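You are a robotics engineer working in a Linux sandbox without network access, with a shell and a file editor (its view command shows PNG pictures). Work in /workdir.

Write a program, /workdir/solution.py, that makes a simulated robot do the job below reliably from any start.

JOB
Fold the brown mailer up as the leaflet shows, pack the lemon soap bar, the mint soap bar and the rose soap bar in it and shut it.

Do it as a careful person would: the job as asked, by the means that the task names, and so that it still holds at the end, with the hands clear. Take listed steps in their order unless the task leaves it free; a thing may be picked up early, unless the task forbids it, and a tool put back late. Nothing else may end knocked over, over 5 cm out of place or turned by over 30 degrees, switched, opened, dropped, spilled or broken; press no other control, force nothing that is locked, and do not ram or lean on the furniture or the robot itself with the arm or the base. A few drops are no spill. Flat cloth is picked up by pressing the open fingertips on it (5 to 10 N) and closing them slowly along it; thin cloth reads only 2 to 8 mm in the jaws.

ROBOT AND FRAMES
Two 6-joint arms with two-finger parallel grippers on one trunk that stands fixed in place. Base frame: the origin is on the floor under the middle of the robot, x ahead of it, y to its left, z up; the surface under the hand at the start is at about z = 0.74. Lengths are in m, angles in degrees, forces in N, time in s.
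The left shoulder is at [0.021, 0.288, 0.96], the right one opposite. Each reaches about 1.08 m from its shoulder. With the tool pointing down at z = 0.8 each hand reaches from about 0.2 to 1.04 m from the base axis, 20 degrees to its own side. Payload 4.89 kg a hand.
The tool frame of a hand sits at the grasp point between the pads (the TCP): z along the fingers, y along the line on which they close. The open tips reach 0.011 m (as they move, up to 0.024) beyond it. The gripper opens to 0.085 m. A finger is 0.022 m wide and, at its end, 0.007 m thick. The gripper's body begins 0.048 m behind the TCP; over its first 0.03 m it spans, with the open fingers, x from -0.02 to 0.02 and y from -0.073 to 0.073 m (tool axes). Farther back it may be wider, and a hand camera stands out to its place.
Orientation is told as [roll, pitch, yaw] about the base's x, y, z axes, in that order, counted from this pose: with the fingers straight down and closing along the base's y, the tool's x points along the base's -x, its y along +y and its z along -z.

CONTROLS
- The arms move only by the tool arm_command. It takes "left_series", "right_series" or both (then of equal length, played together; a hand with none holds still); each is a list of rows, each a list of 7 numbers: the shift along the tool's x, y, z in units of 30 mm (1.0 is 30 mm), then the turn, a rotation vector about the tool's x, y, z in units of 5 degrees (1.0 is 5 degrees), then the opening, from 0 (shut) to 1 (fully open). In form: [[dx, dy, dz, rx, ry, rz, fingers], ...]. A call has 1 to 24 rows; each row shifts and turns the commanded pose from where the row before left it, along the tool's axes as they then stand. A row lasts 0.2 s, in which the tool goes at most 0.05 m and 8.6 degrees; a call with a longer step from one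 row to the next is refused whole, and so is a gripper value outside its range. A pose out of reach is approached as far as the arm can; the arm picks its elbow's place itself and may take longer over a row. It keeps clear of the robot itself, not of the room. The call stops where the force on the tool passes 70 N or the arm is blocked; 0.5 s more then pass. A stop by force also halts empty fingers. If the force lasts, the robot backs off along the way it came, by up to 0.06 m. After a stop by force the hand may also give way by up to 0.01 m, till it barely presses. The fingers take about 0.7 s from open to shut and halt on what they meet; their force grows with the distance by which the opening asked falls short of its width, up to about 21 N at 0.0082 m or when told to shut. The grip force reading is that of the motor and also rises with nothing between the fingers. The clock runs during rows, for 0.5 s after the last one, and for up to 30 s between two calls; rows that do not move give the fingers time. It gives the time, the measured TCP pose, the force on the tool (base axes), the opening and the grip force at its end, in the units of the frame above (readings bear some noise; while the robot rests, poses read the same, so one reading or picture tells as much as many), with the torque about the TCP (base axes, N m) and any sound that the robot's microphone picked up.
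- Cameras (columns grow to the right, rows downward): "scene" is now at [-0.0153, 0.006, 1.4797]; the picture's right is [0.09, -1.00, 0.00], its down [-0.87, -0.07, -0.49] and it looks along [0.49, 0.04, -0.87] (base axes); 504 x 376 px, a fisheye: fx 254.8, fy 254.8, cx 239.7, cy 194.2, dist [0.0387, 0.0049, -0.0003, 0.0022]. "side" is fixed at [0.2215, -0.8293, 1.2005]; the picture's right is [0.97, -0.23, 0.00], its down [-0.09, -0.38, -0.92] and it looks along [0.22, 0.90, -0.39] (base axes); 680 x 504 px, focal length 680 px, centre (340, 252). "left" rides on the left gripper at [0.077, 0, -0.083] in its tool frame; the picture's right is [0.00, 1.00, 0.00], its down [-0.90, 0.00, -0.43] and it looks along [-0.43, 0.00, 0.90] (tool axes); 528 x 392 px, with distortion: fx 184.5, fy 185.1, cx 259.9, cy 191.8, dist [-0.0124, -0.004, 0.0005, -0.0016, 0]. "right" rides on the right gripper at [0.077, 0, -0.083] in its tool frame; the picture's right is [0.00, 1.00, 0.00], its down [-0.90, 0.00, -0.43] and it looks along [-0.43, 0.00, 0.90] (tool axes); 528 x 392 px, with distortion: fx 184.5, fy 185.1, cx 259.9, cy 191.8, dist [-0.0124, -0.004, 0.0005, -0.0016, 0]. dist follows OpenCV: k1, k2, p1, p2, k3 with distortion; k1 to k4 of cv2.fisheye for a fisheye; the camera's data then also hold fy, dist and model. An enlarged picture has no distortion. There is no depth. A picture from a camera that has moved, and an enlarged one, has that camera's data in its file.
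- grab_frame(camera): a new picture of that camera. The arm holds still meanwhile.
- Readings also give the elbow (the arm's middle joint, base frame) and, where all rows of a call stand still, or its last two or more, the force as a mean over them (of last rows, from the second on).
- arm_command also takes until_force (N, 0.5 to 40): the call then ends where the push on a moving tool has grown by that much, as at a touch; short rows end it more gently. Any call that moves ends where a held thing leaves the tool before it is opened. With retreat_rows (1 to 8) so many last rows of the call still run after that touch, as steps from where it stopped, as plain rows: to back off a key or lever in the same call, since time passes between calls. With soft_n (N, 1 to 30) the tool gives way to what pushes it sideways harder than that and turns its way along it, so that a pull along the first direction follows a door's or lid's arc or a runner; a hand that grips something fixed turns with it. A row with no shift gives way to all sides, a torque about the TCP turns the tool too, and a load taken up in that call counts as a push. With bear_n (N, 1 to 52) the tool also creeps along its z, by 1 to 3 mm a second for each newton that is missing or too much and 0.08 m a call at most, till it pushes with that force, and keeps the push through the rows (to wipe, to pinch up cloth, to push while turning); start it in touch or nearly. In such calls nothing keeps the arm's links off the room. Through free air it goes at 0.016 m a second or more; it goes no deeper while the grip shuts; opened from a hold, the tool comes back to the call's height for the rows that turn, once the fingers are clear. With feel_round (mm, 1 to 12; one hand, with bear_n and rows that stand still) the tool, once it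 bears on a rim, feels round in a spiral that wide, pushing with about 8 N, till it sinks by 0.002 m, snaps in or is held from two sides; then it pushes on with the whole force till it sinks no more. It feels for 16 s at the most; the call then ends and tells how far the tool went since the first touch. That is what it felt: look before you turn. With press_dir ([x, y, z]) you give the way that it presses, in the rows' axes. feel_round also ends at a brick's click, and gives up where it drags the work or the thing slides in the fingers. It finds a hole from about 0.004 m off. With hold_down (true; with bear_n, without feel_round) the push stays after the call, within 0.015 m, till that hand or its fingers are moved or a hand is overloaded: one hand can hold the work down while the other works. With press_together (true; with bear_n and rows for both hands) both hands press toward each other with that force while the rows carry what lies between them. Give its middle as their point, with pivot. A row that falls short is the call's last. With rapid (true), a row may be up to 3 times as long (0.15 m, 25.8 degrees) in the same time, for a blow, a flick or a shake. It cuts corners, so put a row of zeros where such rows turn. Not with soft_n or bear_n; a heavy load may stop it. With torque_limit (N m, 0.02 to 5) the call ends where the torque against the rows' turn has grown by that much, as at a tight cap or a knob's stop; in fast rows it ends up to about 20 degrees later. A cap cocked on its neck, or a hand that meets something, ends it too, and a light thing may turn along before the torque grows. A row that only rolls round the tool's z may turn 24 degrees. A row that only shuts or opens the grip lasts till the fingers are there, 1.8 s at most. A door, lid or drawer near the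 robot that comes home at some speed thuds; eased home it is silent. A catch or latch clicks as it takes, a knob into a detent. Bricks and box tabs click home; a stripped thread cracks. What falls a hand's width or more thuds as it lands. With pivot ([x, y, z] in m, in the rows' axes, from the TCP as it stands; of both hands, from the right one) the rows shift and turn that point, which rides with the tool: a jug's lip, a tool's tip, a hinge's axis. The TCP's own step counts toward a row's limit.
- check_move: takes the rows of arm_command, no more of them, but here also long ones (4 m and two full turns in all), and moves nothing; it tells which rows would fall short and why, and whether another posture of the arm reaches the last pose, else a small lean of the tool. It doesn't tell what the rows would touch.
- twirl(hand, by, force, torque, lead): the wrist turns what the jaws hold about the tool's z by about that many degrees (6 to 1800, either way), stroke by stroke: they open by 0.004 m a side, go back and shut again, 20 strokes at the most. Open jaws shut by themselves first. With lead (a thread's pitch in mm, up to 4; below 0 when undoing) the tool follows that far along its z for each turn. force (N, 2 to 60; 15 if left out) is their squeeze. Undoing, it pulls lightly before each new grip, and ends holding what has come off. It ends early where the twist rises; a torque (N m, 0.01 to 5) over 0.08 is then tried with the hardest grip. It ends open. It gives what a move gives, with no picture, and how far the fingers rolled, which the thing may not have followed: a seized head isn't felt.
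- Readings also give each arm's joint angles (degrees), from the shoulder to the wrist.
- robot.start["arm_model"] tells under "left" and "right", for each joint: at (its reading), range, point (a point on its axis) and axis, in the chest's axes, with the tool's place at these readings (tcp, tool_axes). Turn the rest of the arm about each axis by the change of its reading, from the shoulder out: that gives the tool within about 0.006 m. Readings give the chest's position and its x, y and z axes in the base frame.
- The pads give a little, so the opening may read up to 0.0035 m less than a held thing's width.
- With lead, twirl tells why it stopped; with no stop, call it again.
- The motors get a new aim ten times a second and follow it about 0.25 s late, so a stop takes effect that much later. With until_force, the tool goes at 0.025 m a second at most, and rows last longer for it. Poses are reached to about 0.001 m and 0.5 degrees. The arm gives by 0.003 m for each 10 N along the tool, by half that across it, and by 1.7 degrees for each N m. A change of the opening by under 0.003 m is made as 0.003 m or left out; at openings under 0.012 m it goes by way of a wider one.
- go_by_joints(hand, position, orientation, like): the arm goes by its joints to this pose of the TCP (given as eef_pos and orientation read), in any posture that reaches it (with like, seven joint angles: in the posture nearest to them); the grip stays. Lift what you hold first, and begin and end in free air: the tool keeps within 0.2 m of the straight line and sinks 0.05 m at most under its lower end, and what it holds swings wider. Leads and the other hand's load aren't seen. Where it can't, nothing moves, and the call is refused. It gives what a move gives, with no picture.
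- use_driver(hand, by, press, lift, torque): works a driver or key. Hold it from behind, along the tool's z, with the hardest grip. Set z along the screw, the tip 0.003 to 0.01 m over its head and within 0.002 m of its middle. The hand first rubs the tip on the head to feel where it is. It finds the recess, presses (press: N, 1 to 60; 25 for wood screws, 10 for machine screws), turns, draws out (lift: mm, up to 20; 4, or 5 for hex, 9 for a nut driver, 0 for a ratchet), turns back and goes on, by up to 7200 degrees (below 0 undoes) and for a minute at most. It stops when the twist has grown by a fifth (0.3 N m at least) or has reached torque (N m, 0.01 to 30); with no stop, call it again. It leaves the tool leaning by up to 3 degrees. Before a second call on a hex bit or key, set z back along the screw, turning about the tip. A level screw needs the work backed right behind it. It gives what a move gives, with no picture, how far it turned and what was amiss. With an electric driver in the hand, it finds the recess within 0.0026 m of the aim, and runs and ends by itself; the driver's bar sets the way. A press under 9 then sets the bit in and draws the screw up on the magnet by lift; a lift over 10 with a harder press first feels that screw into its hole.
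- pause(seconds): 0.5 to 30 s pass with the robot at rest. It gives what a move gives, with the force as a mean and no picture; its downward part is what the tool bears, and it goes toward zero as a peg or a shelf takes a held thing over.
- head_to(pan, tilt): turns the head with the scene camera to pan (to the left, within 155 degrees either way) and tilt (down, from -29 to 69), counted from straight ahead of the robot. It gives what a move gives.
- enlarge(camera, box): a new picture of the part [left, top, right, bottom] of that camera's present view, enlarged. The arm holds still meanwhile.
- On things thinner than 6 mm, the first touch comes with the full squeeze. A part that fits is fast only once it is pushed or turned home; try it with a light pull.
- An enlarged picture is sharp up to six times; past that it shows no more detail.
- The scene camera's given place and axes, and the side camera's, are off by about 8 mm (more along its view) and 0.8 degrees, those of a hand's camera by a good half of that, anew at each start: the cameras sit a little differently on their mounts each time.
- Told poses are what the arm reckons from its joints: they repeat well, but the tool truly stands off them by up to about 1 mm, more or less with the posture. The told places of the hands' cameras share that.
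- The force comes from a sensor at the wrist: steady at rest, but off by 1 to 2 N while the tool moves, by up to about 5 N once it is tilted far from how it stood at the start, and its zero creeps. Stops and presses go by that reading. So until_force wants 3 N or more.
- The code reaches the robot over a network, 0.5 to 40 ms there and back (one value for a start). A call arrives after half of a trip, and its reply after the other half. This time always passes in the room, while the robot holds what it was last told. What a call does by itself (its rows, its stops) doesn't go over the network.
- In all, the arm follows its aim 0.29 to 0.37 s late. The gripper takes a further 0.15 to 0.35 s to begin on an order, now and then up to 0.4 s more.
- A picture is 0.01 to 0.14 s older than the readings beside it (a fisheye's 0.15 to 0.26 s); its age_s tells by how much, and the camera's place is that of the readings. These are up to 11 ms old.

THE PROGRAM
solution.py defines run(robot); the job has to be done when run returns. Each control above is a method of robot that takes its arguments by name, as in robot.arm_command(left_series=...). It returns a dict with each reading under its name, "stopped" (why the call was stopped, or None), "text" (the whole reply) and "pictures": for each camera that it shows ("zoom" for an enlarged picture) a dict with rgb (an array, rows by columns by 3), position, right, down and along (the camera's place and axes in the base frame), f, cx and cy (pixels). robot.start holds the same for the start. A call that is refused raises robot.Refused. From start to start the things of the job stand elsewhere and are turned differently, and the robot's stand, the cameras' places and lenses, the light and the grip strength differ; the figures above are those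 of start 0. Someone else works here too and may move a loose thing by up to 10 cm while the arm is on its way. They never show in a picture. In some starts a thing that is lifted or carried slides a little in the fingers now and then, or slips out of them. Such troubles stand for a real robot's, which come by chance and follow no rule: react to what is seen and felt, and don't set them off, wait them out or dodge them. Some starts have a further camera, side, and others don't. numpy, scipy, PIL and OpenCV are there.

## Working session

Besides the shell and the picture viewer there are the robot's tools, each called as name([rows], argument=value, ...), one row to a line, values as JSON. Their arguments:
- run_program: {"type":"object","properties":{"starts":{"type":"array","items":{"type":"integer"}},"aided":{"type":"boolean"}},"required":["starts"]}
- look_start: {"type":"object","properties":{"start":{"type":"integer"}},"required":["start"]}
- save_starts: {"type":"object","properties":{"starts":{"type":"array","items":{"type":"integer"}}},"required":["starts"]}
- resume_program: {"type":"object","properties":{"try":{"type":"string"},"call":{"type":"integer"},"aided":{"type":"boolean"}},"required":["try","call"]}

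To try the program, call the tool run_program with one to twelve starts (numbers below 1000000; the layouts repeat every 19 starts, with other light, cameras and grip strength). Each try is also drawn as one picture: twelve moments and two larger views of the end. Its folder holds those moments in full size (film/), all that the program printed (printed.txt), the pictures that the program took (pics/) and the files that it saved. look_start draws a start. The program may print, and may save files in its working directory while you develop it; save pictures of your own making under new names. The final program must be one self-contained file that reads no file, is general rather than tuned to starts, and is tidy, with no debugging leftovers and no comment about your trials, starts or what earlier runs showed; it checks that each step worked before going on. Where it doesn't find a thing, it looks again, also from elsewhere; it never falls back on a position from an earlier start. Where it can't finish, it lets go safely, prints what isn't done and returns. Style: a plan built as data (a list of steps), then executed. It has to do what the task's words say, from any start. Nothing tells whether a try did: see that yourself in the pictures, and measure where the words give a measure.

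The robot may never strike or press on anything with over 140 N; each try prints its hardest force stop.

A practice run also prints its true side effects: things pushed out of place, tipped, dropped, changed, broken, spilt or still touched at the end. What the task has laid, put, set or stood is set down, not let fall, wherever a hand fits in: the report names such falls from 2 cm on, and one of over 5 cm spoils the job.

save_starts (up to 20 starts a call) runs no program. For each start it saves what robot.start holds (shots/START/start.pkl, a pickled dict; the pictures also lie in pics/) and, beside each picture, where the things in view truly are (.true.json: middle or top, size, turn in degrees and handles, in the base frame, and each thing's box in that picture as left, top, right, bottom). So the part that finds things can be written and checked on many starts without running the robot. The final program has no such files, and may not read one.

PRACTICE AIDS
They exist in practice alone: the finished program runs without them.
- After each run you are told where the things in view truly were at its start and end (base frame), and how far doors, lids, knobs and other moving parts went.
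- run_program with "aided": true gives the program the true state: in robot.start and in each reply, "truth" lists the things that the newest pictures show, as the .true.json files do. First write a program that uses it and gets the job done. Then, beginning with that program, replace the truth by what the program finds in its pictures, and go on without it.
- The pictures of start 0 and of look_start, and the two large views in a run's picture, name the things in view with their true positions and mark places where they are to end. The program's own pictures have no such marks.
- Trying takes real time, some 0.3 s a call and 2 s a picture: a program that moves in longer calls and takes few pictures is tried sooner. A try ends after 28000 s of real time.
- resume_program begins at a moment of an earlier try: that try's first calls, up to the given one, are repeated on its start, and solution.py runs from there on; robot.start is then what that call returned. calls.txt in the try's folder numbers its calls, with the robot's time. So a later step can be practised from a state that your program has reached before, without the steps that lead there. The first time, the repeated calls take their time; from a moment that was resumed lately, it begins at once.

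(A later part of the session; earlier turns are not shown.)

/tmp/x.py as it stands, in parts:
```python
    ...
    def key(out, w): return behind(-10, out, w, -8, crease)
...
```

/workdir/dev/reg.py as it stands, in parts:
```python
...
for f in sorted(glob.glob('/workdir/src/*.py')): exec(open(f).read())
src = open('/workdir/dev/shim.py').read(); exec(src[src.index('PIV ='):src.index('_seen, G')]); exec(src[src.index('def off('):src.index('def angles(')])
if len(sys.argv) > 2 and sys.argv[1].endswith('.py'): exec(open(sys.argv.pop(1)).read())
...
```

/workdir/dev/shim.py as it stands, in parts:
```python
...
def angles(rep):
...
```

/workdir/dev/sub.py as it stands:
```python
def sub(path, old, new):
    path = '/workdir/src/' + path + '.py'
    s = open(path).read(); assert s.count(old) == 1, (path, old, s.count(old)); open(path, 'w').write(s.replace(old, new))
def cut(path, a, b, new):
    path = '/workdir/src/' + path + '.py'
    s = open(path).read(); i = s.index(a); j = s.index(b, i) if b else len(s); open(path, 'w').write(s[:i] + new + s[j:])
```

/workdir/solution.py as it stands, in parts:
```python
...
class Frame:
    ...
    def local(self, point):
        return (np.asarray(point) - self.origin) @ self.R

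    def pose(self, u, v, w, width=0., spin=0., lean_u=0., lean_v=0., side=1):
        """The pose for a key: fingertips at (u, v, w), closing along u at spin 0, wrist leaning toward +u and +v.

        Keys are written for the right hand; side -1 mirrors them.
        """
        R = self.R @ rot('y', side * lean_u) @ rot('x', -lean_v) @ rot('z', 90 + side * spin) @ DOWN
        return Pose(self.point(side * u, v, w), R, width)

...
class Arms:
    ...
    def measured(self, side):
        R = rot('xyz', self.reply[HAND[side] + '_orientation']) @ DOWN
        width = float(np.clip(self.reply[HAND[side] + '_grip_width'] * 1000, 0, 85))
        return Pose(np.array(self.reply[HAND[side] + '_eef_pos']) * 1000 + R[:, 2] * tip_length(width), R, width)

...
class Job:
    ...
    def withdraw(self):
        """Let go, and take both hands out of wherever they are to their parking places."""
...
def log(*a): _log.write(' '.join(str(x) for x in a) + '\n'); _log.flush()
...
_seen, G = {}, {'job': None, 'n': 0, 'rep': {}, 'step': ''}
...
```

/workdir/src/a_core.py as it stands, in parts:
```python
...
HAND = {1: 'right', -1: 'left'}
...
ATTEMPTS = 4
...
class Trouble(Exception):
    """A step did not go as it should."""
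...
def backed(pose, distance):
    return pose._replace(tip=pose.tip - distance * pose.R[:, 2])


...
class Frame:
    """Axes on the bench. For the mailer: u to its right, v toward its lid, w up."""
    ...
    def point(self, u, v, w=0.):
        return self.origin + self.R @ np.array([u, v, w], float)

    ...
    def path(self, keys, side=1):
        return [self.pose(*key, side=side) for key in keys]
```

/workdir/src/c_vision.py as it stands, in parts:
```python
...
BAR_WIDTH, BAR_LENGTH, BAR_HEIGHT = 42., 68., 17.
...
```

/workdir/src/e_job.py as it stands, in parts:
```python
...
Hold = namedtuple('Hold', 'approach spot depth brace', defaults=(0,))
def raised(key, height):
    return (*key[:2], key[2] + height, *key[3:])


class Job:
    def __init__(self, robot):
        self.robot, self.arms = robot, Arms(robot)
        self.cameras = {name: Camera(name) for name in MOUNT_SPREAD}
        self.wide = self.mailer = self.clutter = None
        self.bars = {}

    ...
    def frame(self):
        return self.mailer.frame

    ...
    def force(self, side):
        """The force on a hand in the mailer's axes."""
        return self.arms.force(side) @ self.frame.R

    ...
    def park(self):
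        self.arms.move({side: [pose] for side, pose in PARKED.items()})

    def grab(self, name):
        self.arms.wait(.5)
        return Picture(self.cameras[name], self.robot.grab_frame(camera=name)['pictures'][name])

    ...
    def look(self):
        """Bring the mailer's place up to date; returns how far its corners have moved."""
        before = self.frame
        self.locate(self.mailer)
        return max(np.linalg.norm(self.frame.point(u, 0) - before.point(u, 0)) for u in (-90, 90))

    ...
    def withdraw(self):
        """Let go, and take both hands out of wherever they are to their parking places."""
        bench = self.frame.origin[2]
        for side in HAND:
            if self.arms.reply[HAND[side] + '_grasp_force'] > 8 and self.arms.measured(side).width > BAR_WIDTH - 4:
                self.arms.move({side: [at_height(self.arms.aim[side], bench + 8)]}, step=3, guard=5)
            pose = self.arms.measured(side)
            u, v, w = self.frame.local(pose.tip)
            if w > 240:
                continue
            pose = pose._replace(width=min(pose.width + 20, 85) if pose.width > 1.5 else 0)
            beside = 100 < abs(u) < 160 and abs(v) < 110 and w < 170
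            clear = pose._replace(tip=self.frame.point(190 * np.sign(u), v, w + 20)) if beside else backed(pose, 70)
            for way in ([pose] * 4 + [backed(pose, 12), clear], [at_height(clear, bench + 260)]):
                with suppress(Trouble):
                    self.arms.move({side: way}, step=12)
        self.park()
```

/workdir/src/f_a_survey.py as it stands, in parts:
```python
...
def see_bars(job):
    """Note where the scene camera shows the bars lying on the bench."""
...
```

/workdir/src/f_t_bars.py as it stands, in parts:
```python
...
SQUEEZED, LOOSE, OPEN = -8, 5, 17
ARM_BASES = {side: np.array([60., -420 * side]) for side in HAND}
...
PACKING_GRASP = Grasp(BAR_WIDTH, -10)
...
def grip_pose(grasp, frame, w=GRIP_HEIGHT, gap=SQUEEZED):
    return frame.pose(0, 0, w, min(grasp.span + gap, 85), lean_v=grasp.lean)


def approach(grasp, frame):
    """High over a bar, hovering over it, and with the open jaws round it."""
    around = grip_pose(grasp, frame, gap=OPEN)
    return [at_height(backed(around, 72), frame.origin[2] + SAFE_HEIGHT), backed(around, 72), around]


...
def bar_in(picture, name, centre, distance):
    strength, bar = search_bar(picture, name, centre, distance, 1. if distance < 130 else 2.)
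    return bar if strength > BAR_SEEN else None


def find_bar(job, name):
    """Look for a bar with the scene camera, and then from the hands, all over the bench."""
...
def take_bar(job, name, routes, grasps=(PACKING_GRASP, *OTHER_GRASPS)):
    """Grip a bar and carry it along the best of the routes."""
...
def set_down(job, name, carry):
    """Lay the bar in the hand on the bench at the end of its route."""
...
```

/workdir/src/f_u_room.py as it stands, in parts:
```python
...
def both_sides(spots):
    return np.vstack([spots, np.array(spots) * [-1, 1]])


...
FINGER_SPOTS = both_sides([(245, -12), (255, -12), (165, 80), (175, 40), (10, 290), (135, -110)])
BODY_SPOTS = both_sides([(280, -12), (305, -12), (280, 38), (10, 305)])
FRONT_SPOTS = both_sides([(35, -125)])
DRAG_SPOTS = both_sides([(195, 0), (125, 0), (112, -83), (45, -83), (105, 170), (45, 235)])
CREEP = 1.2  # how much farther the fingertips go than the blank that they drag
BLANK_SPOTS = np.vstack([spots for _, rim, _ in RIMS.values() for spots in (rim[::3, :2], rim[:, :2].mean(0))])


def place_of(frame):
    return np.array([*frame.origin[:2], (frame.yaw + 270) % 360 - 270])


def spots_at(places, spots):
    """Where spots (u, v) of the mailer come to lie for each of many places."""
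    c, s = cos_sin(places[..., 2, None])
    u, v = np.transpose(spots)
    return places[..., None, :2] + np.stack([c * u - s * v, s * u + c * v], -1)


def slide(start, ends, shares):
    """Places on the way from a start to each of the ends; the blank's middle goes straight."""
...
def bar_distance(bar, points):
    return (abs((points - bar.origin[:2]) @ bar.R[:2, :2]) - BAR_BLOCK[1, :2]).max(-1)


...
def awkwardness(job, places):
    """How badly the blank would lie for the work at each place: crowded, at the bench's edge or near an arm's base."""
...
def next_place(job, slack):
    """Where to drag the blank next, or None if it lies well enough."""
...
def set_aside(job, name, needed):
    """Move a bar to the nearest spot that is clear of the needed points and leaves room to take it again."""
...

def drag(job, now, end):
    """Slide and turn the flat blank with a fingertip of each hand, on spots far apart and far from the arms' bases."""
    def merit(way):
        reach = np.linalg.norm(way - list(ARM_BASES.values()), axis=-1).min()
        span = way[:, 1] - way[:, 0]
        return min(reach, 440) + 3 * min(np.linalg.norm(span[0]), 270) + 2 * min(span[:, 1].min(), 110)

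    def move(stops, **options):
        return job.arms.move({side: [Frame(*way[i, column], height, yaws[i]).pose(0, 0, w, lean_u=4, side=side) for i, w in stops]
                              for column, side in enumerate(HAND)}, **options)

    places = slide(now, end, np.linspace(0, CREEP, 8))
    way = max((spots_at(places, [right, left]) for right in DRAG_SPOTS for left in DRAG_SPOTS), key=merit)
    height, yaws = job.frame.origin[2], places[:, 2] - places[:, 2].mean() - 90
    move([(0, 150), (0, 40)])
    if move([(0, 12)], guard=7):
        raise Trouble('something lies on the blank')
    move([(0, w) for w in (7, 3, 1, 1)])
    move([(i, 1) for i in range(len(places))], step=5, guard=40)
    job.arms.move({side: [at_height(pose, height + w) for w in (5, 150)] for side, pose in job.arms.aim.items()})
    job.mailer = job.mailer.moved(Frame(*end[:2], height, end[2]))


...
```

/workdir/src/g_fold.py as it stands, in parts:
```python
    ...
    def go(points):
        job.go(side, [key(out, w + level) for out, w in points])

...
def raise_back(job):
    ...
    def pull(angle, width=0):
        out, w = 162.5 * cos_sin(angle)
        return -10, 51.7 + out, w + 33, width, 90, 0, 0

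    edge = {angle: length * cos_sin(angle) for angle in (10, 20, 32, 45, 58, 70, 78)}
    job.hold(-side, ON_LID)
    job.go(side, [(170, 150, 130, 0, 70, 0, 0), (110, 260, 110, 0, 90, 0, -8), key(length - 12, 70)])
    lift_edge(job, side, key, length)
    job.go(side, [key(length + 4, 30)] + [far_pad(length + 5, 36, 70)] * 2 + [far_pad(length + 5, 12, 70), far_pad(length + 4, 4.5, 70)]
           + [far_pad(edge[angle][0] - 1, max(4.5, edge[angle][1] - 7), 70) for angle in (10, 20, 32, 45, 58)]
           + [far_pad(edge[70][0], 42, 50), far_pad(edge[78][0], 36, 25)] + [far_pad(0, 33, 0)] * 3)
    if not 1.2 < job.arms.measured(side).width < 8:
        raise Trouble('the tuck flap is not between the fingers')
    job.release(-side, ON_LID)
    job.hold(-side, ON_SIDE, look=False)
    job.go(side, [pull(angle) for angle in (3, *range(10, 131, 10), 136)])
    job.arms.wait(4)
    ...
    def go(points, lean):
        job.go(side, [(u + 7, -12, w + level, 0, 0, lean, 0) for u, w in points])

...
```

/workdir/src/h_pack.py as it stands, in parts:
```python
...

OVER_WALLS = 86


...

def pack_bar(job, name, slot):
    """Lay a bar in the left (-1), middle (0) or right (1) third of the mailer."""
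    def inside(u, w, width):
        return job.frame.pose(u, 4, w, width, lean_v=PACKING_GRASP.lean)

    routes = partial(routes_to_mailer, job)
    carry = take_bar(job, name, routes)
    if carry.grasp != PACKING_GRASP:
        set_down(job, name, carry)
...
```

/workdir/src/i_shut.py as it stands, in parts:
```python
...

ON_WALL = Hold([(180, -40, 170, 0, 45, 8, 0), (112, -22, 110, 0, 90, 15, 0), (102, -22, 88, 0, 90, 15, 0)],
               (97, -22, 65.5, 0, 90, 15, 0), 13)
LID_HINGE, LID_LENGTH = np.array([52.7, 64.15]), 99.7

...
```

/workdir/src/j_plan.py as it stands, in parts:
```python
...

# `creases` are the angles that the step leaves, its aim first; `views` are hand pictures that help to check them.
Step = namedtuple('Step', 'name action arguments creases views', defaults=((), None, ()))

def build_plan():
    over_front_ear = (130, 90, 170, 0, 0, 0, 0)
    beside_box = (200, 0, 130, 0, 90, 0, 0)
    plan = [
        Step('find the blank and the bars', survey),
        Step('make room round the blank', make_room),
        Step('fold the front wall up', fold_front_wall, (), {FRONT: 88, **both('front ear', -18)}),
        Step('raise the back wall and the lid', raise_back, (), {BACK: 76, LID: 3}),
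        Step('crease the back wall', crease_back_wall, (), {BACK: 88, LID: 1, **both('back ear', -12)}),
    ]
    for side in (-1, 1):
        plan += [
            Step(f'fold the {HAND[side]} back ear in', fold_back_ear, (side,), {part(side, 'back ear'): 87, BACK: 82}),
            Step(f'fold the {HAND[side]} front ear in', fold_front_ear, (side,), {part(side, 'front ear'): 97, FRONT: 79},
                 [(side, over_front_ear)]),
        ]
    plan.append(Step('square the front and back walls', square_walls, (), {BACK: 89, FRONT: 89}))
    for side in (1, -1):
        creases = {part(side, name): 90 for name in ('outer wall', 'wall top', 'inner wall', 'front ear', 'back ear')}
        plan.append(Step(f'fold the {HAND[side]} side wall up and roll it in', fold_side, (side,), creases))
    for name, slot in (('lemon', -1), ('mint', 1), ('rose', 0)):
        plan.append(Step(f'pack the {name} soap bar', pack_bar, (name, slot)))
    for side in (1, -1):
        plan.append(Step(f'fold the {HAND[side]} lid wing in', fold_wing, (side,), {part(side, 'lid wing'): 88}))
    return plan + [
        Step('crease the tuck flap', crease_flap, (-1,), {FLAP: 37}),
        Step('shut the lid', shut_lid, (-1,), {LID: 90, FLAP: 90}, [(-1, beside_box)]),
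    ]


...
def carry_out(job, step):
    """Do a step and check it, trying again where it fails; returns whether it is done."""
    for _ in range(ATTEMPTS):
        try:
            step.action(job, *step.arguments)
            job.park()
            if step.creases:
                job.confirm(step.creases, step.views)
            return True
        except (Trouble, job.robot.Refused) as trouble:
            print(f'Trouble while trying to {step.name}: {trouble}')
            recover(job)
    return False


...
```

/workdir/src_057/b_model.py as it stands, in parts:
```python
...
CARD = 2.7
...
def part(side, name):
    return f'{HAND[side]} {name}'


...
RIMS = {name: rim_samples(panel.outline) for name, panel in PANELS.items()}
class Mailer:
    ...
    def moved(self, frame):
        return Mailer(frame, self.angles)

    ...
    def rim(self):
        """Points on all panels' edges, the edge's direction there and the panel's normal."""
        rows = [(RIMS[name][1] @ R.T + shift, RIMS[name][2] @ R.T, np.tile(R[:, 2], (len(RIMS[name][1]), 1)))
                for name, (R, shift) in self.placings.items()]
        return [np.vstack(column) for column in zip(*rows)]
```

```bash
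cd /workdir; cp -r src /tmp/src_071; cat dev/sub.py; cat > /tmp/e.py <<'EOF'
import sys; sys.path.insert(0, '/workdir/dev')
from sub import *
sub('g_fold', "job.go(side, [key(length + 4, 30)] + [far_pad", "job.go(side, [key(length + 11, 4), key(length + 11, 32)] + [far_pad")
sub('f_u_room', "(280, 38), (10, 305)])", "(280, 38), (10, 312)])")
sub('f_u_room', """DRAG_SPOTS = both_sides([(195, 0), (125, 0), (112, -83), (45, -83), (105, 170), (45, 235)])
CREEP = 1.2  # how much farther the fingertips go than the blank that they drag
""", """DRAG_SPOTS = both_sides([(195, 0), (125, 0), (114, -80), (45, -83), (108, 166), (40, 242)])
""")
sub('f_u_room', """BLANK_SPOTS = np.vstack([spots for _, rim, _ in RIMS.values() for spots in (rim[::3, :2], rim[:, :2].mean(0))])
""", """BLANK_SPOTS = np.vstack([spots for _, rim, _ in RIMS.values() for spots in (rim[::3, :2], rim[:, :2].mean(0))])

# Dragging fingertips creep over the card: they start this share of the way behind their spots and end as far ahead.
CREEP = .14
ON_FLAT_SIDE = Hold([(190, -20, 170, 0, 0, 4, 0), (134, -8, 80, 0, 0, 4, 0), (128, -8, 30, 0, 0, 4, 0)], (125, -8, CARD, 0, 0, 4, 0), 1.7)
ON_WALL = Hold([(180, -40, 170, 0, 45, 8, 0), (112, -22, 110, 0, 90, 15, 0), (102, -22, 88, 0, 90, 15, 0)],
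               (97, -22, 65.5, 0, 90, 15, 0), 13)
""")
sub('i_shut', """ON_WALL = Hold([(180, -40, 170, 0, 45, 8, 0), (112, -22, 110, 0, 90, 15, 0), (102, -22, 88, 0, 90, 15, 0)],
               (97, -22, 65.5, 0, 90, 15, 0), 13)
""", "")
s = open('/workdir/src/f_u_room.py').read()
s = s[:s.index('def drag(job')] + '''def holds_on_blank(now, end):
    """Where to put a fingertip of each hand on the flat blank: far apart, and far from the arms' bases."""
    def merit(spots):
        way = spots_at(slide(now, end, np.linspace(0, 1, 5)), spots)
        reach = np.linalg.norm(way - list(ARM_BASES.values()), axis=-1).min()
        span = way[:, 1] - way[:, 0]
        return min(reach, 440) + 3 * min(np.linalg.norm(span[0]), 270) + 2 * min(span[:, 1].min(), 110)

    spots = max(([right, left] for right in DRAG_SPOTS for left in DRAG_SPOTS), key=merit)
    keys = {side: (side * u, v, CARD, 0, -side * (90 + (now[2] + end[2]) / 2), 4, 0) for side, (u, v) in zip(HAND, spots)}
    return {side: ON_FLAT_SIDE._replace(approach=[raised(key, 150), raised(key, 35)], spot=key) for side, key in keys.items()}


def drag(job, end, holds, longest):
    """Slide and turn the mailer toward a place with both hands pressing lightly on it, by `longest` at the most."""
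    def move(frames, keys, **options):
        return job.arms.move({side: [pose for frame in frames for pose in frame.path(keys(hold), side)]
                              for side, hold in holds.items()}, **options)

    now, spots = place_of(job.frame), [(side * hold.spot[0], hold.spot[1]) for side, hold in holds.items()]
    share = longest / max(longest, *np.linalg.norm(spots_at(end, spots) - spots_at(now, spots), axis=1))
    *frames, last = (Frame(x, y, job.frame.origin[2], yaw)
                     for x, y, yaw in slide(now, end, share * np.append(np.linspace(-CREEP, 1 + CREEP, 8), 1)))
    move(frames[:1], lambda hold: hold.approach)
    if move(frames[:1], lambda hold: [raised(hold.spot, 9)], guard=7):
        raise Trouble('something lies on the mailer')
    move(frames[:1], lambda hold: [raised(hold.spot, height) for height in (4, 0, -hold.depth, -hold.depth)])
    move(frames, lambda hold: [raised(hold.spot, -hold.depth)], step=5, guard=40)
    job.arms.move({side: [backed(job.arms.aim[side], 8)] + last.path(hold.approach[::-1], side) for side, hold in holds.items()})
    job.mailer = job.mailer.moved(last)
    job.park()


def make_room(job):
    """Drag the blank, if need be, to where both hands can work all round it, and move bars out of the way."""
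    for turn in range(1, 16):
        now, end = place_of(job.frame), next_place(job, min(250 * turn, 750))
        places = slide(now, now if end is None else end, np.linspace(0, 1, 8))
        swept, fingers = spots_at(places[1:], BLANK_SPOTS).reshape(-1, 2), spots_at(places[-1], FINGER_SPOTS)
        in_the_way = [name for name, bar in job.bars.items()
                      if bar_distance(bar, swept).min() < -3 or end is None and bar_distance(bar, fingers).min() < 11]
        if in_the_way:
            set_aside(job, in_the_way[0], np.vstack([swept, fingers]))
        elif end is None:
            job.workplace = now
            return
        else:
            drag(job, end, holds_on_blank(now, end), 105)
        job.look()
        see_bars(job)
    raise Trouble('the blank does not come to lie where there is room')


def bring_back(job):
    """Slide the partly folded mailer back to its place if it has strayed to where the hands lack room."""
    walls = [side for side in HAND if job.mailer.angles[part(side, 'outer wall')] > 80]
    holds = {side: ON_WALL._replace(depth=5) if side in walls else ON_FLAT_SIDE for side in HAND}
    for _ in range(ATTEMPTS):
        if awkwardness(job, place_of(job.frame)) < awkwardness(job, job.workplace) + 1500:
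            return
        drag(job, job.workplace, holds, 35 if walls else 90)
        job.look()
'''
open('/workdir/src/f_u_room.py', 'w').write(s)
sub('e_job', "self.wide = self.mailer = self.clutter = None", "self.wide = self.mailer = self.clutter = self.workplace = None")
sub('e_job', '''        """Let go, and take both hands out of wherever they are to their parking places."""
        bench = self.frame.origin[2]
        for side in HAND:
''', '''        """Let go, and take both hands out of wherever they are to their parking places; a holding hand goes last."""
        bench = self.frame.origin[2]
        for side in sorted(HAND, key=lambda side: self.force(side)[2]):
''')
sub('j_plan', """            step.action(job, *step.arguments)
""", """            if job.workplace is not None:
                bring_back(job)
            step.action(job, *step.arguments)
""")
EOF
python3 /tmp/e.py; dev/build
```

```text
def sub(path, old, new):
    path = '/workdir/src/' + path + '.py'
    s = open(path).read(); assert s.count(old) == 1, (path, old, s.count(old)); open(path, 'w').write(s.replace(old, new))
def cut(path, a, b, new):
    path = '/workdir/src/' + path + '.py'
    s = open(path).read(); i = s.index(a); j = s.index(b, i) if b else len(s); open(path, 'w').write(s[:i] + new + s[j:])
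```

```bash
cd /workdir; cat > /tmp/x.py <<'EOF'
def before(job):
    side = 1
    job.arms.aim[side] = job.arms.measured(side)._replace(width=34)
    way = [job.frame.pose(200, 200, 86, 34, -20, 0, -10), job.frame.pose(200, -10, 86, 34, 0, 0, -10), job.frame.pose(0, 4, 86, 34, 0, 0, -10)]
    try:
        job.arms.move({side: way + way[-1:] * 10}, step=47, carrying=True)
    except Trouble as t:
        log(t, job.frame.local(job.arms.measured(side).tip))
    job.withdraw(); job.look(); see_bars(job); log(angles(G['rep']))
EOF
dev/build resume=runs/071_start91/s14.pkl last=0 extra=/tmp/x.py; sed -i 's/; job.wide = job.grab(.scene.)$/; job.wide = Picture(job.cameras["scene"], job.robot.grab_frame(camera="scene")["pictures"]["scene"])/' solution.py
```

```text
resume at call 302
```

resume_program(try="071_start91", call=308, aided=true)

```text
start 91: the program ran to its end; ended at 648 s after 10 calls; force stops 0; side effects: none; picture: runs/074_start91/film.png
truly, at the start (base frame, m): brown mailer middle [0.302, 0.054, 0.741], turned -85.0 degrees; lemon soap bar middle [0.514, 0.285, 0.748], turned -178.0 degrees; brown mailer inside top [0.306, 0.054, 0.743], turned -85.0 degrees; mint soap bar middle [0.478, -0.156, 0.748], turned 76.0 degrees; rose soap bar middle [0.574, -0.08, 0.748], turned -113.0 degrees; blue button middle [0.52, 0.38, 0.747], turned -90.0 degrees; red ringed valve middle [0.45, 0.38, 0.774], turned -90.0 degrees; red button middle [0.52, 0.438, 0.747], turned -90.0 degrees; blue ringed valve middle [0.45, 0.438, 0.774], turned -90.0 degrees; filter housing middle [0.565, -0.353, 0.789], turned -90.0 degrees; filter housing middle [0.475, -0.353, 0.789], turned -90.0 degrees; filter housing middle [0.385, -0.353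, 0.789], turned -90.0 degrees; spout ring middle [0.367, 0.405, 0.746], turned -90.0 degrees; brown mailer left lid wing middle [0.457, 0.172, 0.741], turned to 0.0 degrees (shut 90.0, open 0.0); valve collar middle [0.355, 0.485, 0.754], turned -90.0 degrees; silt cartridge middle [0.56, -0.435, 0.783], turned -90.0 degrees
truly, at the end (base frame, m): brown mailer middle [0.341, 0.017, 0.741], turned -89.0 degrees; lemon soap bar middle [0.346, 0.07, 0.751], turned 85.0 degrees; brown mailer inside top [0.345, 0.017, 0.743], turned -89.0 degrees; mint soap bar middle [0.346, -0.034, 0.751], turned 95.0 degrees; rose soap bar middle [0.334, -0.141, 0.748], turned -89.0 degrees; filter housing middle [0.385, -0.353, 0.789], turned -90.0 degrees; filter housing middle [0.475, -0.353, 0.789], turned -90.0 degrees; red ringed valve middle [0.45, 0.38, 0.774], turned -90.0 degrees; carbon cartridge middle [0.4, -0.435, 0.783], turned -90.0 degrees; mineral cartridge middle [0.48, -0.435, 0.783], turned -90.0 degrees; brown mailer left lid wing middle [0.392, 0.123, 0.854], turned to 0.3 degrees (shut 90.0, open 0.0); filter housing middle [0.565, -0.353, 0.789], turned -90.0 degrees; blue ringed valve middle [0.45, 0.438, 0.774], turned -90.0 degrees; spout ring middle [0.367, 0.405, 0.746], turned -90.0 degrees; blue button middle [0.52, 0.38, 0.747], turned -90.0 degrees; brown mailer right lid wing middle [0.395, -0.087, 0.854], turned to 0.3 degrees (shut 90.0, open 0.0)
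truly, parts that move: brown mailer left lid wing turns from 90 (shut) to 0 (open) degrees: 0 at the start, 0 to 0.3 on the way, 0.3 at the end; brown mailer back wall turns from 90 (shut) to 0 (open) degrees: -0 at the start, -0 to 147.2 on the way, 89.4 at the end; brown mailer lid turns from 90 (shut) to 0 (open) degrees: -0 at the start, -0 to 6.8 on the way, 0.3 at the end; brown mailer right back ear turns from 90 (shut) to 0 (open) degrees: 0 at the start, -26.3 to 157.8 on the way, 89.4 at the end; brown mailer left back ear turns from 90 (shut) to 0 (open) degrees: 0 at the start, -26.3 to 158.9 on the way, 89.5 at the end; brown mailer right outer wall turns from 90 (shut) to 0 (open) degrees: -0 at the start, -0.1 to 90.5 on the way, 89.6 at the end; brown mailer front wall turns from 90 (shut) to 0 (open) degrees: 0 at the start, 0 to 151.8 on the way, 90.8 at the end; brown mailer right lid wing turns from 90 (shut) to 0 (open) degrees: 0 at the start, 0 to 0.4 on the way, 0.3 at the end
```

```bash
cd /workdir; cat runs/074_start91/log.txt
```

```text
   (304 stopped in row 11 (right hand): the held thing left the tool; the commanded)
stopped in row 11 (right hand): the held thing left the tool [79.4 -1.1 84.6]
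 305 l -300.1,84.6,279.8 F 1,1,-0 | BW=89 FW=91 LWT=92 M1.6,0.5/-0.0 RBE=89 RFE=90 RIW=88 ROW=90 RWT=91 lemo(-51,6,11/-6) mint(53,4,11/4) rose(159,-10,8/-0)
  fit 310 share 0.92 at [341.1  18.5 -89. ] err [ 1.5 -0.1 -0. ] l2 tf-3 rlw0 llw0 0.1s
  bar 312 lemon 0.17 at [-51.9   7.8  -1. ] err [2.  0.5 5. ]
  bar 312 lemon 0.16 at [-51.9   7.8  -7. ] err [ 2.   0.5 -1. ]
  bar 312 mint 0.30 at [50.1  6.   5. ] err [2.  2.5 1. ]
  bar 312 mint 0.31 at [50.1  6.  -1. ] err [ 2.   2.5 -5. ]
  bar 312 rose 0.28 at [155.9  -9.8  -1. ] err [ 0.   3.5 -1. ]

ALL BW=89 FW=91 LWT=92 RBE=89 RFE=90 RIW=88 ROW=90 RWT=91
END 647.5
```

```bash
cd /workdir; cat > /tmp/x.py <<'EOF'
def before(job):
    side = 1
    p = job.arms.aim[side] = job.arms.measured(side)._replace(width=34)
    job.arms.move({side: [p._replace(width=60)] * 5})
    job.withdraw(); job.look(); see_bars(job); log(angles(G['rep']))
EOF
dev/build resume=runs/071_start91/s14.pkl last=0 extra=/tmp/x.py
```

```text
resume at call 302
```

resume_program(try="071_start91", call=365, aided=true)

```text
start 91: the program ran to its end; ended at 752 s after 11 calls; force stops 0; side effects: parcel rose was dropped, not set down; rose soap bar was let fall 8 cm into its place; picture: runs/075_start91/film.png
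truly, at the start (base frame, m): brown mailer middle [0.302, 0.054, 0.741], turned -85.0 degrees; lemon soap bar middle [0.514, 0.285, 0.748], turned -178.0 degrees; brown mailer inside top [0.306, 0.054, 0.743], turned -85.0 degrees; mint soap bar middle [0.478, -0.156, 0.748], turned 76.0 degrees; rose soap bar middle [0.574, -0.08, 0.748], turned -113.0 degrees; blue button middle [0.52, 0.38, 0.747], turned -90.0 degrees; red ringed valve middle [0.45, 0.38, 0.774], turned -90.0 degrees; red button middle [0.52, 0.438, 0.747], turned -90.0 degrees; blue ringed valve middle [0.45, 0.438, 0.774], turned -90.0 degrees; filter housing middle [0.565, -0.353, 0.789], turned -90.0 degrees; filter housing middle [0.475, -0.353, 0.789], turned -90.0 degrees; filter housing middle [0.385, -0.353, 0.789], turned -90.0 degrees; spout ring middle [0.367, 0.405, 0.746], turned -90.0 degrees; brown mailer left lid wing middle [0.457, 0.172, 0.741], turned to 0.0 degrees (shut 90.0, open 0.0); valve collar middle [0.355, 0.485, 0.754], turned -90.0 degrees; silt cartridge middle [0.56, -0.435, 0.783], turned -90.0 degrees
truly, at the end (base frame, m): brown mailer middle [0.342, 0.018, 0.741], turned -89.0 degrees; lemon soap bar middle [0.346, 0.07, 0.751], turned 86.0 degrees; brown mailer inside top [0.346, 0.018, 0.743], turned -89.0 degrees; mint soap bar middle [0.346, -0.033, 0.751], turned 95.0 degrees; rose soap bar middle [0.331, -0.159, 0.748], turned -89.0 degrees; filter housing middle [0.385, -0.353, 0.789], turned -90.0 degrees; filter housing middle [0.475, -0.353, 0.789], turned -90.0 degrees; red ringed valve middle [0.45, 0.38, 0.774], turned -90.0 degrees; carbon cartridge middle [0.4, -0.435, 0.783], turned -90.0 degrees; mineral cartridge middle [0.48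, -0.435, 0.783], turned -90.0 degrees; brown mailer left lid wing middle [0.391, 0.124, 0.854], turned to 0.3 degrees (shut 90.0, open 0.0); filter housing middle [0.565, -0.353, 0.789], turned -90.0 degrees; blue ringed valve middle [0.45, 0.438, 0.774], turned -90.0 degrees; spout ring middle [0.367, 0.405, 0.746], turned -90.0 degrees; blue button middle [0.52, 0.38, 0.747], turned -90.0 degrees; silt cartridge middle [0.56, -0.435, 0.783], turned -90.0 degrees
truly, parts that move: brown mailer left lid wing turns from 90 (shut) to 0 (open) degrees: 0 at the start, 0 to 0.3 on the way, 0.3 at the end; brown mailer right lid wing turns from 90 (shut) to 0 (open) degrees: 0.3 at the start, 0.3 to 0.4 on the way, 0.4 at the end; brown mailer right back ear turns from 90 (shut) to 0 (open) degrees: 89.4 at the start, 89.4 to 89.4 on the way, 89.4 at the end; brown mailer right outer wall turns from 90 (shut) to 0 (open) degrees: 89.6 at the start, 89.6 to 89.6 on the way, 89.6 at the end; brown mailer right inner wall turns from 90 (shut) to 0 (open) degrees: 88.3 at the start, 88.3 to 88.3 on the way, 88.3 at the end; brown mailer right wall top turns from 90 (shut) to 0 (open) degrees: 91.1 at the start, 91.1 to 91.1 on the way, 91.1 at the end; brown mailer right front ear turns from 90 (shut) to 0 (open) degrees: 89.5 at the start, 89.5 to 89.5 on the way, 89.5 at the end; brown mailer lid turns from 90 (shut) to 0 (open) degrees: 0.3 at the start, 0.3 to 0.3 on the way, 0.3 at the end
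```

```bash
cd /workdir; cat runs/075_start91/log.txt
```

```text
 305 r -39.4,15.9,127.2 F 0,-0,0 w60.1 | BW=89 FW=91 LIW=87 LOW=90 LWT=92 M0.8,0.9/0.6 RIW=88 RWT=91 lemo(-51,6,11/-5) mint(52,4,11/4) rose(177,-13,8/-0)
 310 r 339.5,72.6,209.2 F 0,-0,0 l -299.6,84.2,209.3 F 1,1,-1 | M0.6,1.2/-0.1
  fit 311 share 0.88 at [341.2  19.2 -88.6] err [ 1.2  0.8 -0.4] l2 tf-3 rlw0 llw-0 0.1s
  bar 313 lemon 0.17 at [-51.8   8.1  -1.4] err [2.  1.2 4. ]
  bar 313 lemon 0.18 at [-51.8   8.1  -7.4] err [ 2.   1.2 -2. ]
  bar 313 mint 0.31 at [50.2  5.5  4.6] err [2.  2.2 1. ]
  bar 313 mint 0.31 at [50.2  5.5  4.6] err [2.  2.2 1. ]
  bar 313 rose 0.31 at [175.7 -15.6  -1.4] err [-1.   2.2 -1. ]

ALL BW=89 FW=91 LIW=87 LOW=90 LWT=92 RIW=88 RWT=91
END 751.6
```

```bash
cd /workdir; grep -n "^== 1[2-5]" runs/071_start92/log.txt; cat > /tmp/x.py <<'EOF'
def before(job):
    side = 1
    job.workplace = place_of(job.frame)
    routes = partial(routes_to_mailer, job)
    carry = take_bar(job, 'rose', routes)
    log('N', G['n'])
EOF
dev/build resume=runs/071_start92/s14.pkl last=0 extra=/tmp/x.py; for d in runs/06[3-9]* runs/071*; do grep -h -B1 -A2 "held thing left the tool; the commanded" $d/log.txt | grep -B2 -A1 "pack\|make room" | grep -o "\(lemo\|mint\|rose\)([^)]*)\|row [0-9]*" | tr '\n' ' '; done
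```

```text
195:== 12 pack the lemon soap bar (call 221, 480 s)
210:== 13 pack the mint soap bar (call 238, 514 s)
226:== 14 pack the rose soap bar (call 255, 548 s)
240:== 15 fold the right lid wing in (call 271, 576 s)
resume at call 255
mint(236,24,11/-25) row 7 row 7 mint(203,25,8/-11) row 5 row 5 mint(218,132,8/-57) lemo(-233,159,11/-45) row 24 row 24 lemo(-234,50,8/2) lemo(-259,158,11/-83) row 19 row 19 lemo(-218,-23,8/46) rose(121,253,12/-61) row 7 row 7 rose(151,252,8/-42) row 3 row 3 mint(162,-193,8/-26) lemo(-263,177,11/-88) row 6 row 6 lemo(-260,185,8/-87) row 16 row 16 rose(219,-19,8/-0) rose(218,-19,11/2) row 5 row 5 rose(218,-23,8/4) 
```

```bash
cd /workdir; cat > /tmp/e.py <<'EOF'
import sys; sys.path.insert(0, '/workdir/dev')
from sub import *
sub('h_pack', "OVER_WALLS = 86\n", "OVER_WALLS, SLOT_PITCH = 86, 53\nBAR_TOP = CARD + BAR_HEIGHT\n")
cut('h_pack', 'def pack_bar(job', None, '''def in_mailer(job, u, w, width, v=4, spin=0):
    return job.frame.pose(u, v, w, width, spin, lean_v=PACKING_GRASP.lean)


def lay_in(job, name, slot):
    """Fetch a bar and set it down in the mailer; returns the side of the hand that did it."""
    routes, inside = partial(routes_to_mailer, job), partial(in_mailer, job)
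    carry = take_bar(job, name, routes)
    if carry.grasp != PACKING_GRASP:
        set_down(job, name, carry)
        carry = take_bar(job, name, routes, [PACKING_GRASP])

    # The hand is too wide to reach the outer places: those bars are set down near the middle and pushed across.
    side, u, squeezed, loose = carry.side, 26 * slot, BAR_WIDTH + SQUEEZED, BAR_WIDTH + LOOSE
    job.look()
    job.arms.move({side: [inside(u, OVER_WALLS, squeezed)]}, carrying=True)
    job.arms.move({side: [inside(u, 8.5 if slot else 14, squeezed)]}, guard=5, carrying=True)
    w = job.frame.local(job.arms.measured(side).tip)[2]
    if w > 34:
        beside = Frame(*job.frame.point(195 * side, -25), job.frame.yaw)
        job.arms.move({side: [inside(u, 100, squeezed), grip_pose(PACKING_GRASP, beside, 100)]}, carrying=True)
        set_down(job, name, carry._replace(stops=[(beside, 100)]))
        raise Trouble(f'the {name} bar does not go down into the mailer')
    job.arms.move({side: [inside(u, w, loose)] * 4 + [inside(u, max(34, w + 20), loose)]})
    if slot and w < BAR_TOP:
        job.arms.move({side: [inside(10 * slot, 34, 25)] + [inside(-10 * slot, 34, 0)] * 2
                       + [inside(u * slot, 12.5, 0) for u in (-10, -2, 6, 14, 19, 22)] + [inside(16 * slot, 14, 0), inside(16 * slot, 40, 0)]})
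    return side


def settle(job, name, slot, side):
    """Look at a bar in the mailer. While it is off its place, slide it there with a fingertip on its top."""
    for _ in range(ATTEMPTS):
        job.arms.move({side: [in_mailer(job, 10 * side, 110, 30)]})
        bar = bar_in(job.grab(HAND[side]), name, job.frame.point(0, 0, BAR_TOP), 80)
        if not bar:
            raise Trouble(f'the {name} bar is not seen in the mailer')
        u, v, _ = job.frame.local(bar.origin)
        miss = np.array([SLOT_PITCH * slot - u, 4 - v, (job.frame.yaw - bar.yaw + 90) % 180 - 90])
        if (abs(miss) < (6, 10, 12)).all():
            return
        first, last = np.clip([(u, v, 0) + miss * (share, share, share - .5) for share in (-CREEP, 1 + CREEP)], (-50, -15, -25), (50, 18, 25))

        def fingertip(u, v, spin, w):
            return in_mailer(job, u, w, 0, v, spin)

        job.arms.move({side: [fingertip(*first, 110)] * 2 + [fingertip(*first, 75)]})
        job.arms.move({side: [fingertip(*first, BAR_TOP - 1)]}, guard=4)
        if job.frame.local(job.arms.measured(side).tip)[2] > BAR_TOP + 7:
            # It rests on another bar, and there is room for that under the lid.
            return job.arms.move({side: [fingertip(*first, 110)]})
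        job.arms.move({side: [fingertip(*first, BAR_TOP + .5)] * 2 + [fingertip(*last, BAR_TOP + .5), fingertip(*last, 70)]}, step=5)


def pack_bar(job, name, slot):
    """Lay a bar in the left (-1), middle (0) or right (1) third of the mailer, unless it has slipped in already."""
    if name not in job.bars:
        find_bar(job, name)
    slipped_in = (abs(job.frame.local(job.bars[name].origin)[:2]) < (85, 50)).all()
    side = (slot or 1) if slipped_in else lay_in(job, name, slot)
    settle(job, name, slot, side)
    job.go(side, [(200, -30, 200, 0)])
''')
sub('j_plan', """# `creases` are the angles that the step leaves, its aim first; `views` are hand pictures that help to check them.
Step = namedtuple('Step', 'name action arguments creases views', defaults=((), None, ()))""", """# `creases` are the angles that the step leaves, its aim first; `views` are hand pictures that help to check them.
Step = namedtuple('Step', 'name action arguments creases views attempts', defaults=((), None, (), ATTEMPTS))""")
sub('j_plan', "Step('make room round the blank', make_room),", "Step('make room round the blank', make_room, attempts=8),")
sub('j_plan', "pack_bar, (name, slot)))", "pack_bar, (name, slot), attempts=8))")
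sub('j_plan', "    for _ in range(ATTEMPTS):\n", "    for _ in range(step.attempts):\n")
EOF
python3 /tmp/e.py
cat > /tmp/x.py <<'EOF'
DROP = dict(lemon=(-50, 6, 20), mint=(40, -6, -15), rose=(30, 4, 5))
_lay = lay_in
def lay_in(job, name, slot):
    carry = take_bar(job, name, partial(routes_to_mailer, job)); side = carry.side
    u, v, spin = DROP[name]
    job.arms.move({side: [in_mailer(job, u, 86, 34, v, spin)]})
    job.arms.move({side: [in_mailer(job, u, 86, 70, v, spin)] * 3})
    raise Trouble('dropped')
def before(job): job.workplace = place_of(job.frame)
EOF
dev/build resume=runs/071_start92/s12.pkl extra=/tmp/x.py
```

```text
resume at call 221
```

resume_program(try="071_start92", call=221, aided=true)

```text
start 92: the program ran to its end; ended at 870 s after 173 calls; force stops 0; side effects: parcel lemon was dropped, not set down; parcel mint was dropped, not set down; parcel rose was dropped, not set down; lemon soap bar was let fall 8 cm into its place; mint soap bar was let fall 7 cm into its place; rose soap bar was let fall 6 cm into its place; picture: runs/076_start92/film.png
truly, at the start (base frame, m): brown mailer middle [0.382, 0.053, 0.741], turned -71.0 degrees; lemon soap bar middle [0.503, 0.303, 0.748], turned 19.0 degrees; brown mailer inside top [0.386, 0.054, 0.743], turned -71.0 degrees; mint soap bar middle [0.646, -0.25, 0.748], turned -146.0 degrees; rose soap bar middle [0.65, -0.137, 0.748], turned 114.0 degrees; blue button middle [0.57, 0.38, 0.747], turned -90.0 degrees; red ringed valve middle [0.5, 0.38, 0.774], turned -90.0 degrees; brown mailer left lid wing middle [0.503, 0.206, 0.741], turned to 0.0 degrees (shut 90.0, open 0.0); brown mailer tuck flap middle [0.611, 0.132, 0.741], turned to -0.0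 degrees (shut 90.0, open 0.0); red button middle [0.57, 0.438, 0.747], turned -90.0 degrees; blue ringed valve middle [0.5, 0.438, 0.774], turned -90.0 degrees; filter housing middle [0.525, -0.353, 0.789], turned -90.0 degrees; brown mailer lid middle [0.538, 0.106, 0.741], turned to -0.0 degrees (shut 90.0, open 0.0); brown mailer right inner wall middle [0.445, -0.13, 0.741], turned to -0.0 degrees (shut 90.0, open 0.0); filter housing middle [0.615, -0.353, 0.789], turned -90.0 degrees; brown mailer left back ear middle [0.422, 0.186, 0.741], turned to 0.0 degrees (shut 90.0, open 0.0)
truly, at the end (base frame, m): brown mailer middle [0.425, 0.054, 0.741], turned -77.0 degrees; lemon soap bar middle [0.417, 0.101, 0.751], turned -60.0 degrees; brown mailer inside top [0.429, 0.055, 0.743], turned -77.0 degrees; mint soap bar middle [0.428, 0.011, 0.751], turned -93.0 degrees; rose soap bar middle [0.426, 0.028, 0.768], turned 107.0 degrees; filter housing middle [0.435, -0.353, 0.789], turned -90.0 degrees; filter housing middle [0.525, -0.353, 0.789], turned -90.0 degrees; carbon cartridge middle [0.45, -0.435, 0.783], turned -90.0 degrees; red ringed valve middle [0.5, 0.38, 0.774], turned -90.0 degrees; spout ring middle [0.417, 0.405, 0.746], turned -90.0 degrees; brown mailer left wall top middle [0.404, 0.142, 0.805], turned to 85.5 degrees (shut 90.0, open 0.0); mineral cartridge middle [0.53, -0.435, 0.783], turned -90.0 degrees; blue ringed valve middle [0.5, 0.438, 0.774], turned -90.0 degrees; brown mailer left back ear middle [0.432, 0.148, 0.771], turned to 89.5 degrees (shut 90.0, open 0.0); filter housing middle [0.615, -0.353, 0.789], turned -90.0 degrees; brown mailer left outer wall middle [0.403, 0.145, 0.773], turned to 89.6 degrees (shut 90.0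, open 0.0)
truly, parts that move: brown mailer left lid wing turns from 90 (shut) to 0 (open) degrees: 0 at the start, 0 to 147.5 on the way, 89 at the end; brown mailer tuck flap turns from 90 (shut) to 0 (open) degrees: -0 at the start, -50.4 to 118.1 on the way, 88.7 at the end; brown mailer lid turns from 90 (shut) to 0 (open) degrees: -0 at the start, -11.9 to 90.9 on the way, 90.9 at the end; brown mailer right inner wall turns from 90 (shut) to 0 (open) degrees: -0 at the start, -0 to 140 on the way, 93 at the end; brown mailer left back ear turns from 90 (shut) to 0 (open) degrees: 0 at the start, -27.5 to 158 on the way, 89.5 at the end; brown mailer left inner wall turns from 90 (shut) to 0 (open) degrees: -0 at the start, -0 to 139.6 on the way, 93.8 at the end; brown mailer back wall turns from 90 (shut) to 0 (open) degrees: -0 at the start, -0 to 147.6 on the way, 90.9 at the end; brown mailer right back ear turns from 90 (shut) to 0 (open) degrees: 0 at the start, -27.5 to 157.7 on the way, 89.8 at the end
Trouble while trying to pack the lemon soap bar: dropped
Trouble while trying to pack the mint soap bar: dropped
Trouble while trying to pack the rose soap bar: dropped
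```

```bash
cd /workdir; awk '/^== 12/{f=1} /^== 15/{f=0} f' runs/076_start92/log.txt | grep -v "carry\|^  fit" | cut -c1-170; tail -2 runs/076_start92/log.txt
```

```text
== 12 pack the lemon soap bar (call 223, 482 s)
 224 l -214.4,139.0,80.1 F -0,-1,1 w59.6 | LBE=89 LIW=92 LOW=90 LWT=87 M-0.5,0.7/-0.3 lemo(-227,137,8/-82) mint(343,169,8/-67) rose(233,195,8/13)
  bar 226 lemon 0.12 at [-227.1  135.8  -83.3] err [-1. -0. -1.]
 227 l -219.1,136.2,53.8 F -0,-1,0 w59.6 | 
 228 l -227.0,135.2,9.6 F -0,-0,1 w59.6 | 
 229 l -226.4,136.0,9.5 F -1,-1,-0 w42.1 | lemo(-225,136,11/-83)
 230 l -165.3,-16.2,88.7 F -1,-0,-0 w42.1 | BW=89 FW=90 LFE=89 lemo(-165,-17,91/1)
 231 l -49.9,4.8,88.3 F -0,-0,0 w42.1 | RWT=87 lemo(-50,4,90/20/t4)
   (232 heard: thud)
 232 l -50.1,5.2,87.7 F -0,-0,0 w69.9 | lemo(-48,4,11/17)
!! Trouble while trying to pack the lemon soap bar: dropped
  bar 240 lemon 0.24 at [-47.7   6.3  15.7] err [ 2.  -0.1 -1. ]
  bar 240 lemon 0.24 at [-47.7   6.3  15.7] err [ 2.  -0.1 -1. ]
  bar 240 mint 0.34 at [343.7 168.8 -68.3] err [ 0.  -0.1 -1. ]
  bar 240 rose 0.27 at [230.7 195.4  12.7] err [0.  2.9 0. ]
  bar 243 lemon 0.20 at [-48.1   4.5  15.7] err [ 0.2 -0.1 -1. ]
 244 l -47.8,4.6,76.3 F -1,-0,0 | 
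   (245 stopped in row 2 (left hand): the force on the tool changed by as much as w)
 245 l -47.9,4.6,22.0 F 1,0,2 | RIW=92
 246 l -50.6,4.0,69.5 F -0,0,-1 | 
  bar 249 lemon 0.19 at [-48.1   4.5  15.7] err [ 0.2 -0.1 -1. ]
 250 l -48.0,5.0,75.0 F -0,0,1 | 
   (251 stopped in row 2 (left hand): the force on the tool changed by as much as w)
 251 l -47.4,4.7,21.7 F -1,-1,2 | 
 252 l -50.7,4.0,69.7 F 0,0,-0 | 
  bar 255 lemon 0.18 at [-49.    4.7  15.7] err [ 0.2 -0.1 -1. ]
 256 l -49.3,5.4,75.1 F 1,-1,1 | 
   (257 stopped in row 2 (left hand): the force on the tool changed by as much as w)
 257 l -49.3,5.0,21.8 F -0,0,1 | 
 258 l -51.0,4.6,69.8 F -0,-0,0 | M-1.4,0.7/-0.5
  bar 261 lemon 0.19 at [-49.    4.7  15.7] err [ 0.2 -0.1 -1. ]
 262 l -49.4,6.2,74.9 F 0,0,1 | 
   (263 stopped in row 2 (left hand): the force on the tool changed by as much as w)
 263 l -49.1,6.0,22.0 F -0,0,1 | 
 264 l -49.9,4.9,69.4 F 0,-0,0 | 
== 13 pack the mint soap bar (call 266, 566 s)
 267 r 332.4,165.1,79.7 F 1,-0,0 w59.6 | 
  bar 269 mint 0.34 at [343.9 169.8 -68.3] err [ 1.  -0.1 -1. ]
 270 r 336.7,167.5,52.5 F 1,-0,-0 w59.1 | 
 271 r 344.1,170.2,8.9 F 0,-0,0 w59.1 | 
 272 r 344.5,170.6,9.7 F 1,-0,-1 w42.1 | mint(344,170,11/-68)
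 273 r 164.9,-15.3,86.9 F 0,-0,-0 w42.1 | RBE=89 RFE=89 ROW=90 mint(165,-17,88/-0)
 274 r 39.8,-5.4,86.7 F 1,-0,-0 w42.1 | mint(39,-6,88/-14/t3)
 275 r 40.0,-5.3,85.9 F 0,-1,1 w69.9 | mint(38,-6,11/-18)
!! Trouble while trying to pack the mint soap bar: dropped
  bar 283 lemon 0.23 at [-47.7   6.4  15.8] err [ 3.   0.3 -1. ]
  bar 283 lemon 0.24 at [-47.7   6.4  15.8] err [ 3.   0.3 -1. ]
  bar 283 rose 0.28 at [232.4 195.6  12.8] err [0.  2.3 0. ]
 284 r 10.4,4.6,110.0 F 1,-0,0 w29.9 | M-0.1,0.9/-0.2
  bar 286 mint 0.35 at [ 41.6  -6.2 -17.2] err [-0.  -1.7  1. ]
 287 r 40.5,-6.8,74.8 F 0,-0,0 | 
   (288 stopped in row 2 (right hand): the force on the tool changed by as much as )
 288 r 40.6,-6.6,21.9 F 0,0,1 | 
 289 r 50.2,4.8,69.5 F 0,-0,0 | M1.1,4.2/1.0 mint(41,-2,11/-17)
  bar 292 mint 0.35 at [ 42.6  -1.3 -17.2] err [ 1.  -1.7  0. ]
 293 r 41.0,-2.9,74.7 F 1,-0,0 | 
   (294 stopped in row 2 (right hand): the force on the tool changed by as much as )
 294 r 40.9,-2.6,21.7 F 1,-0,1 | 
 295 r 51.0,3.9,69.6 F 1,-0,-0 | M2.4,6.7/1.7 lemo(-46,8,11/19) mint(44,0,11/-15)
  bar 298 mint 0.35 at [ 45.1   1.3 -14.2] err [ 1.  -0.7  1. ]
 299 r 45.1,0.0,75.0 F 1,0,0 | 
   (300 stopped in row 2 (right hand): the force on the tool changed by as much as )
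 300 r 44.6,0.3,21.9 F 1,-0,1 | 
 301 r 49.5,5.0,69.6 F 0,-0,0 | M3.4,7.5/1.8
  bar 304 mint 0.36 at [ 46.3   2.  -14.2] err [-0.  -1.7  1. ]
 305 r 45.3,2.3,75.1 F 0,-0,0 | 
   (306 stopped in row 2 (right hand): the force on the tool changed by as much as )
 306 r 45.4,2.6,21.8 F 1,0,1 | 
 307 r 49.1,4.5,69.9 F 1,-0,0 | M4.3,8.3/1.8
== 14 pack the rose soap bar (call 309, 650 s)
 310 r 234.7,183.9,78.2 F 1,-0,0 w58.9 | 
  bar 312 rose 0.30 at [236.4 194.8  12.8] err [ 0.  -1.7  0. ]
 313 r 237.2,188.1,51.9 F 0,-0,0 w58.9 | 
 314 r 235.7,195.1,7.5 F 1,-0,1 w58.9 | 
 315 r 235.9,195.2,8.3 F 0,-0,0 w42.1 | 
 316 r 164.5,-15.5,86.9 F 1,0,-0 w42.1 | rose(164,-15,89/-0)
 317 r 29.3,3.8,87.9 F 1,0,0 w42.1 | rose(29,3,90/5/t1)
 318 r 29.5,4.1,85.9 F 1,-1,0 w69.9 | rose(29,3,28/5)
!! Trouble while trying to pack the rose soap bar: dropped
  bar 326 lemon 0.24 at [-47.9   5.9  16.9] err [2.  0.5 0. ]
  bar 326 lemon 0.24 at [-47.9   5.9  16.9] err [2.  0.5 0. ]
  bar 326 rose 0.32 at [26.3  7.1  4.9] err [12.   1.5  2. ]
  bar 326 rose 0.31 at [26.3  7.1  4.9] err [12.   1.5  2. ]
 327 r 9.7,3.9,110.1 F 0,-0,-0 w30.4 | M0.0,0.9/-0.1
  bar 329 rose 0.28 at [24.4  3.5  4.9] err [8.1 2.5 2. ]
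 330 r 27.8,3.8,75.0 F 1,0,1 | 
   (331 stopped in row 2 (right hand): the force on the tool changed by as much as )
 331 r 28.1,4.0,38.9 F 1,0,1 | 
ALL BW=89 FW=90 L=91 LBE=89 LFE=89 LIW=92 LLW=88 LOW=90 LWT=87 RBE=89 RFE=89 RIW=92 RLW=88 ROW=90 RWT=87 TF=89
END 869.9
```

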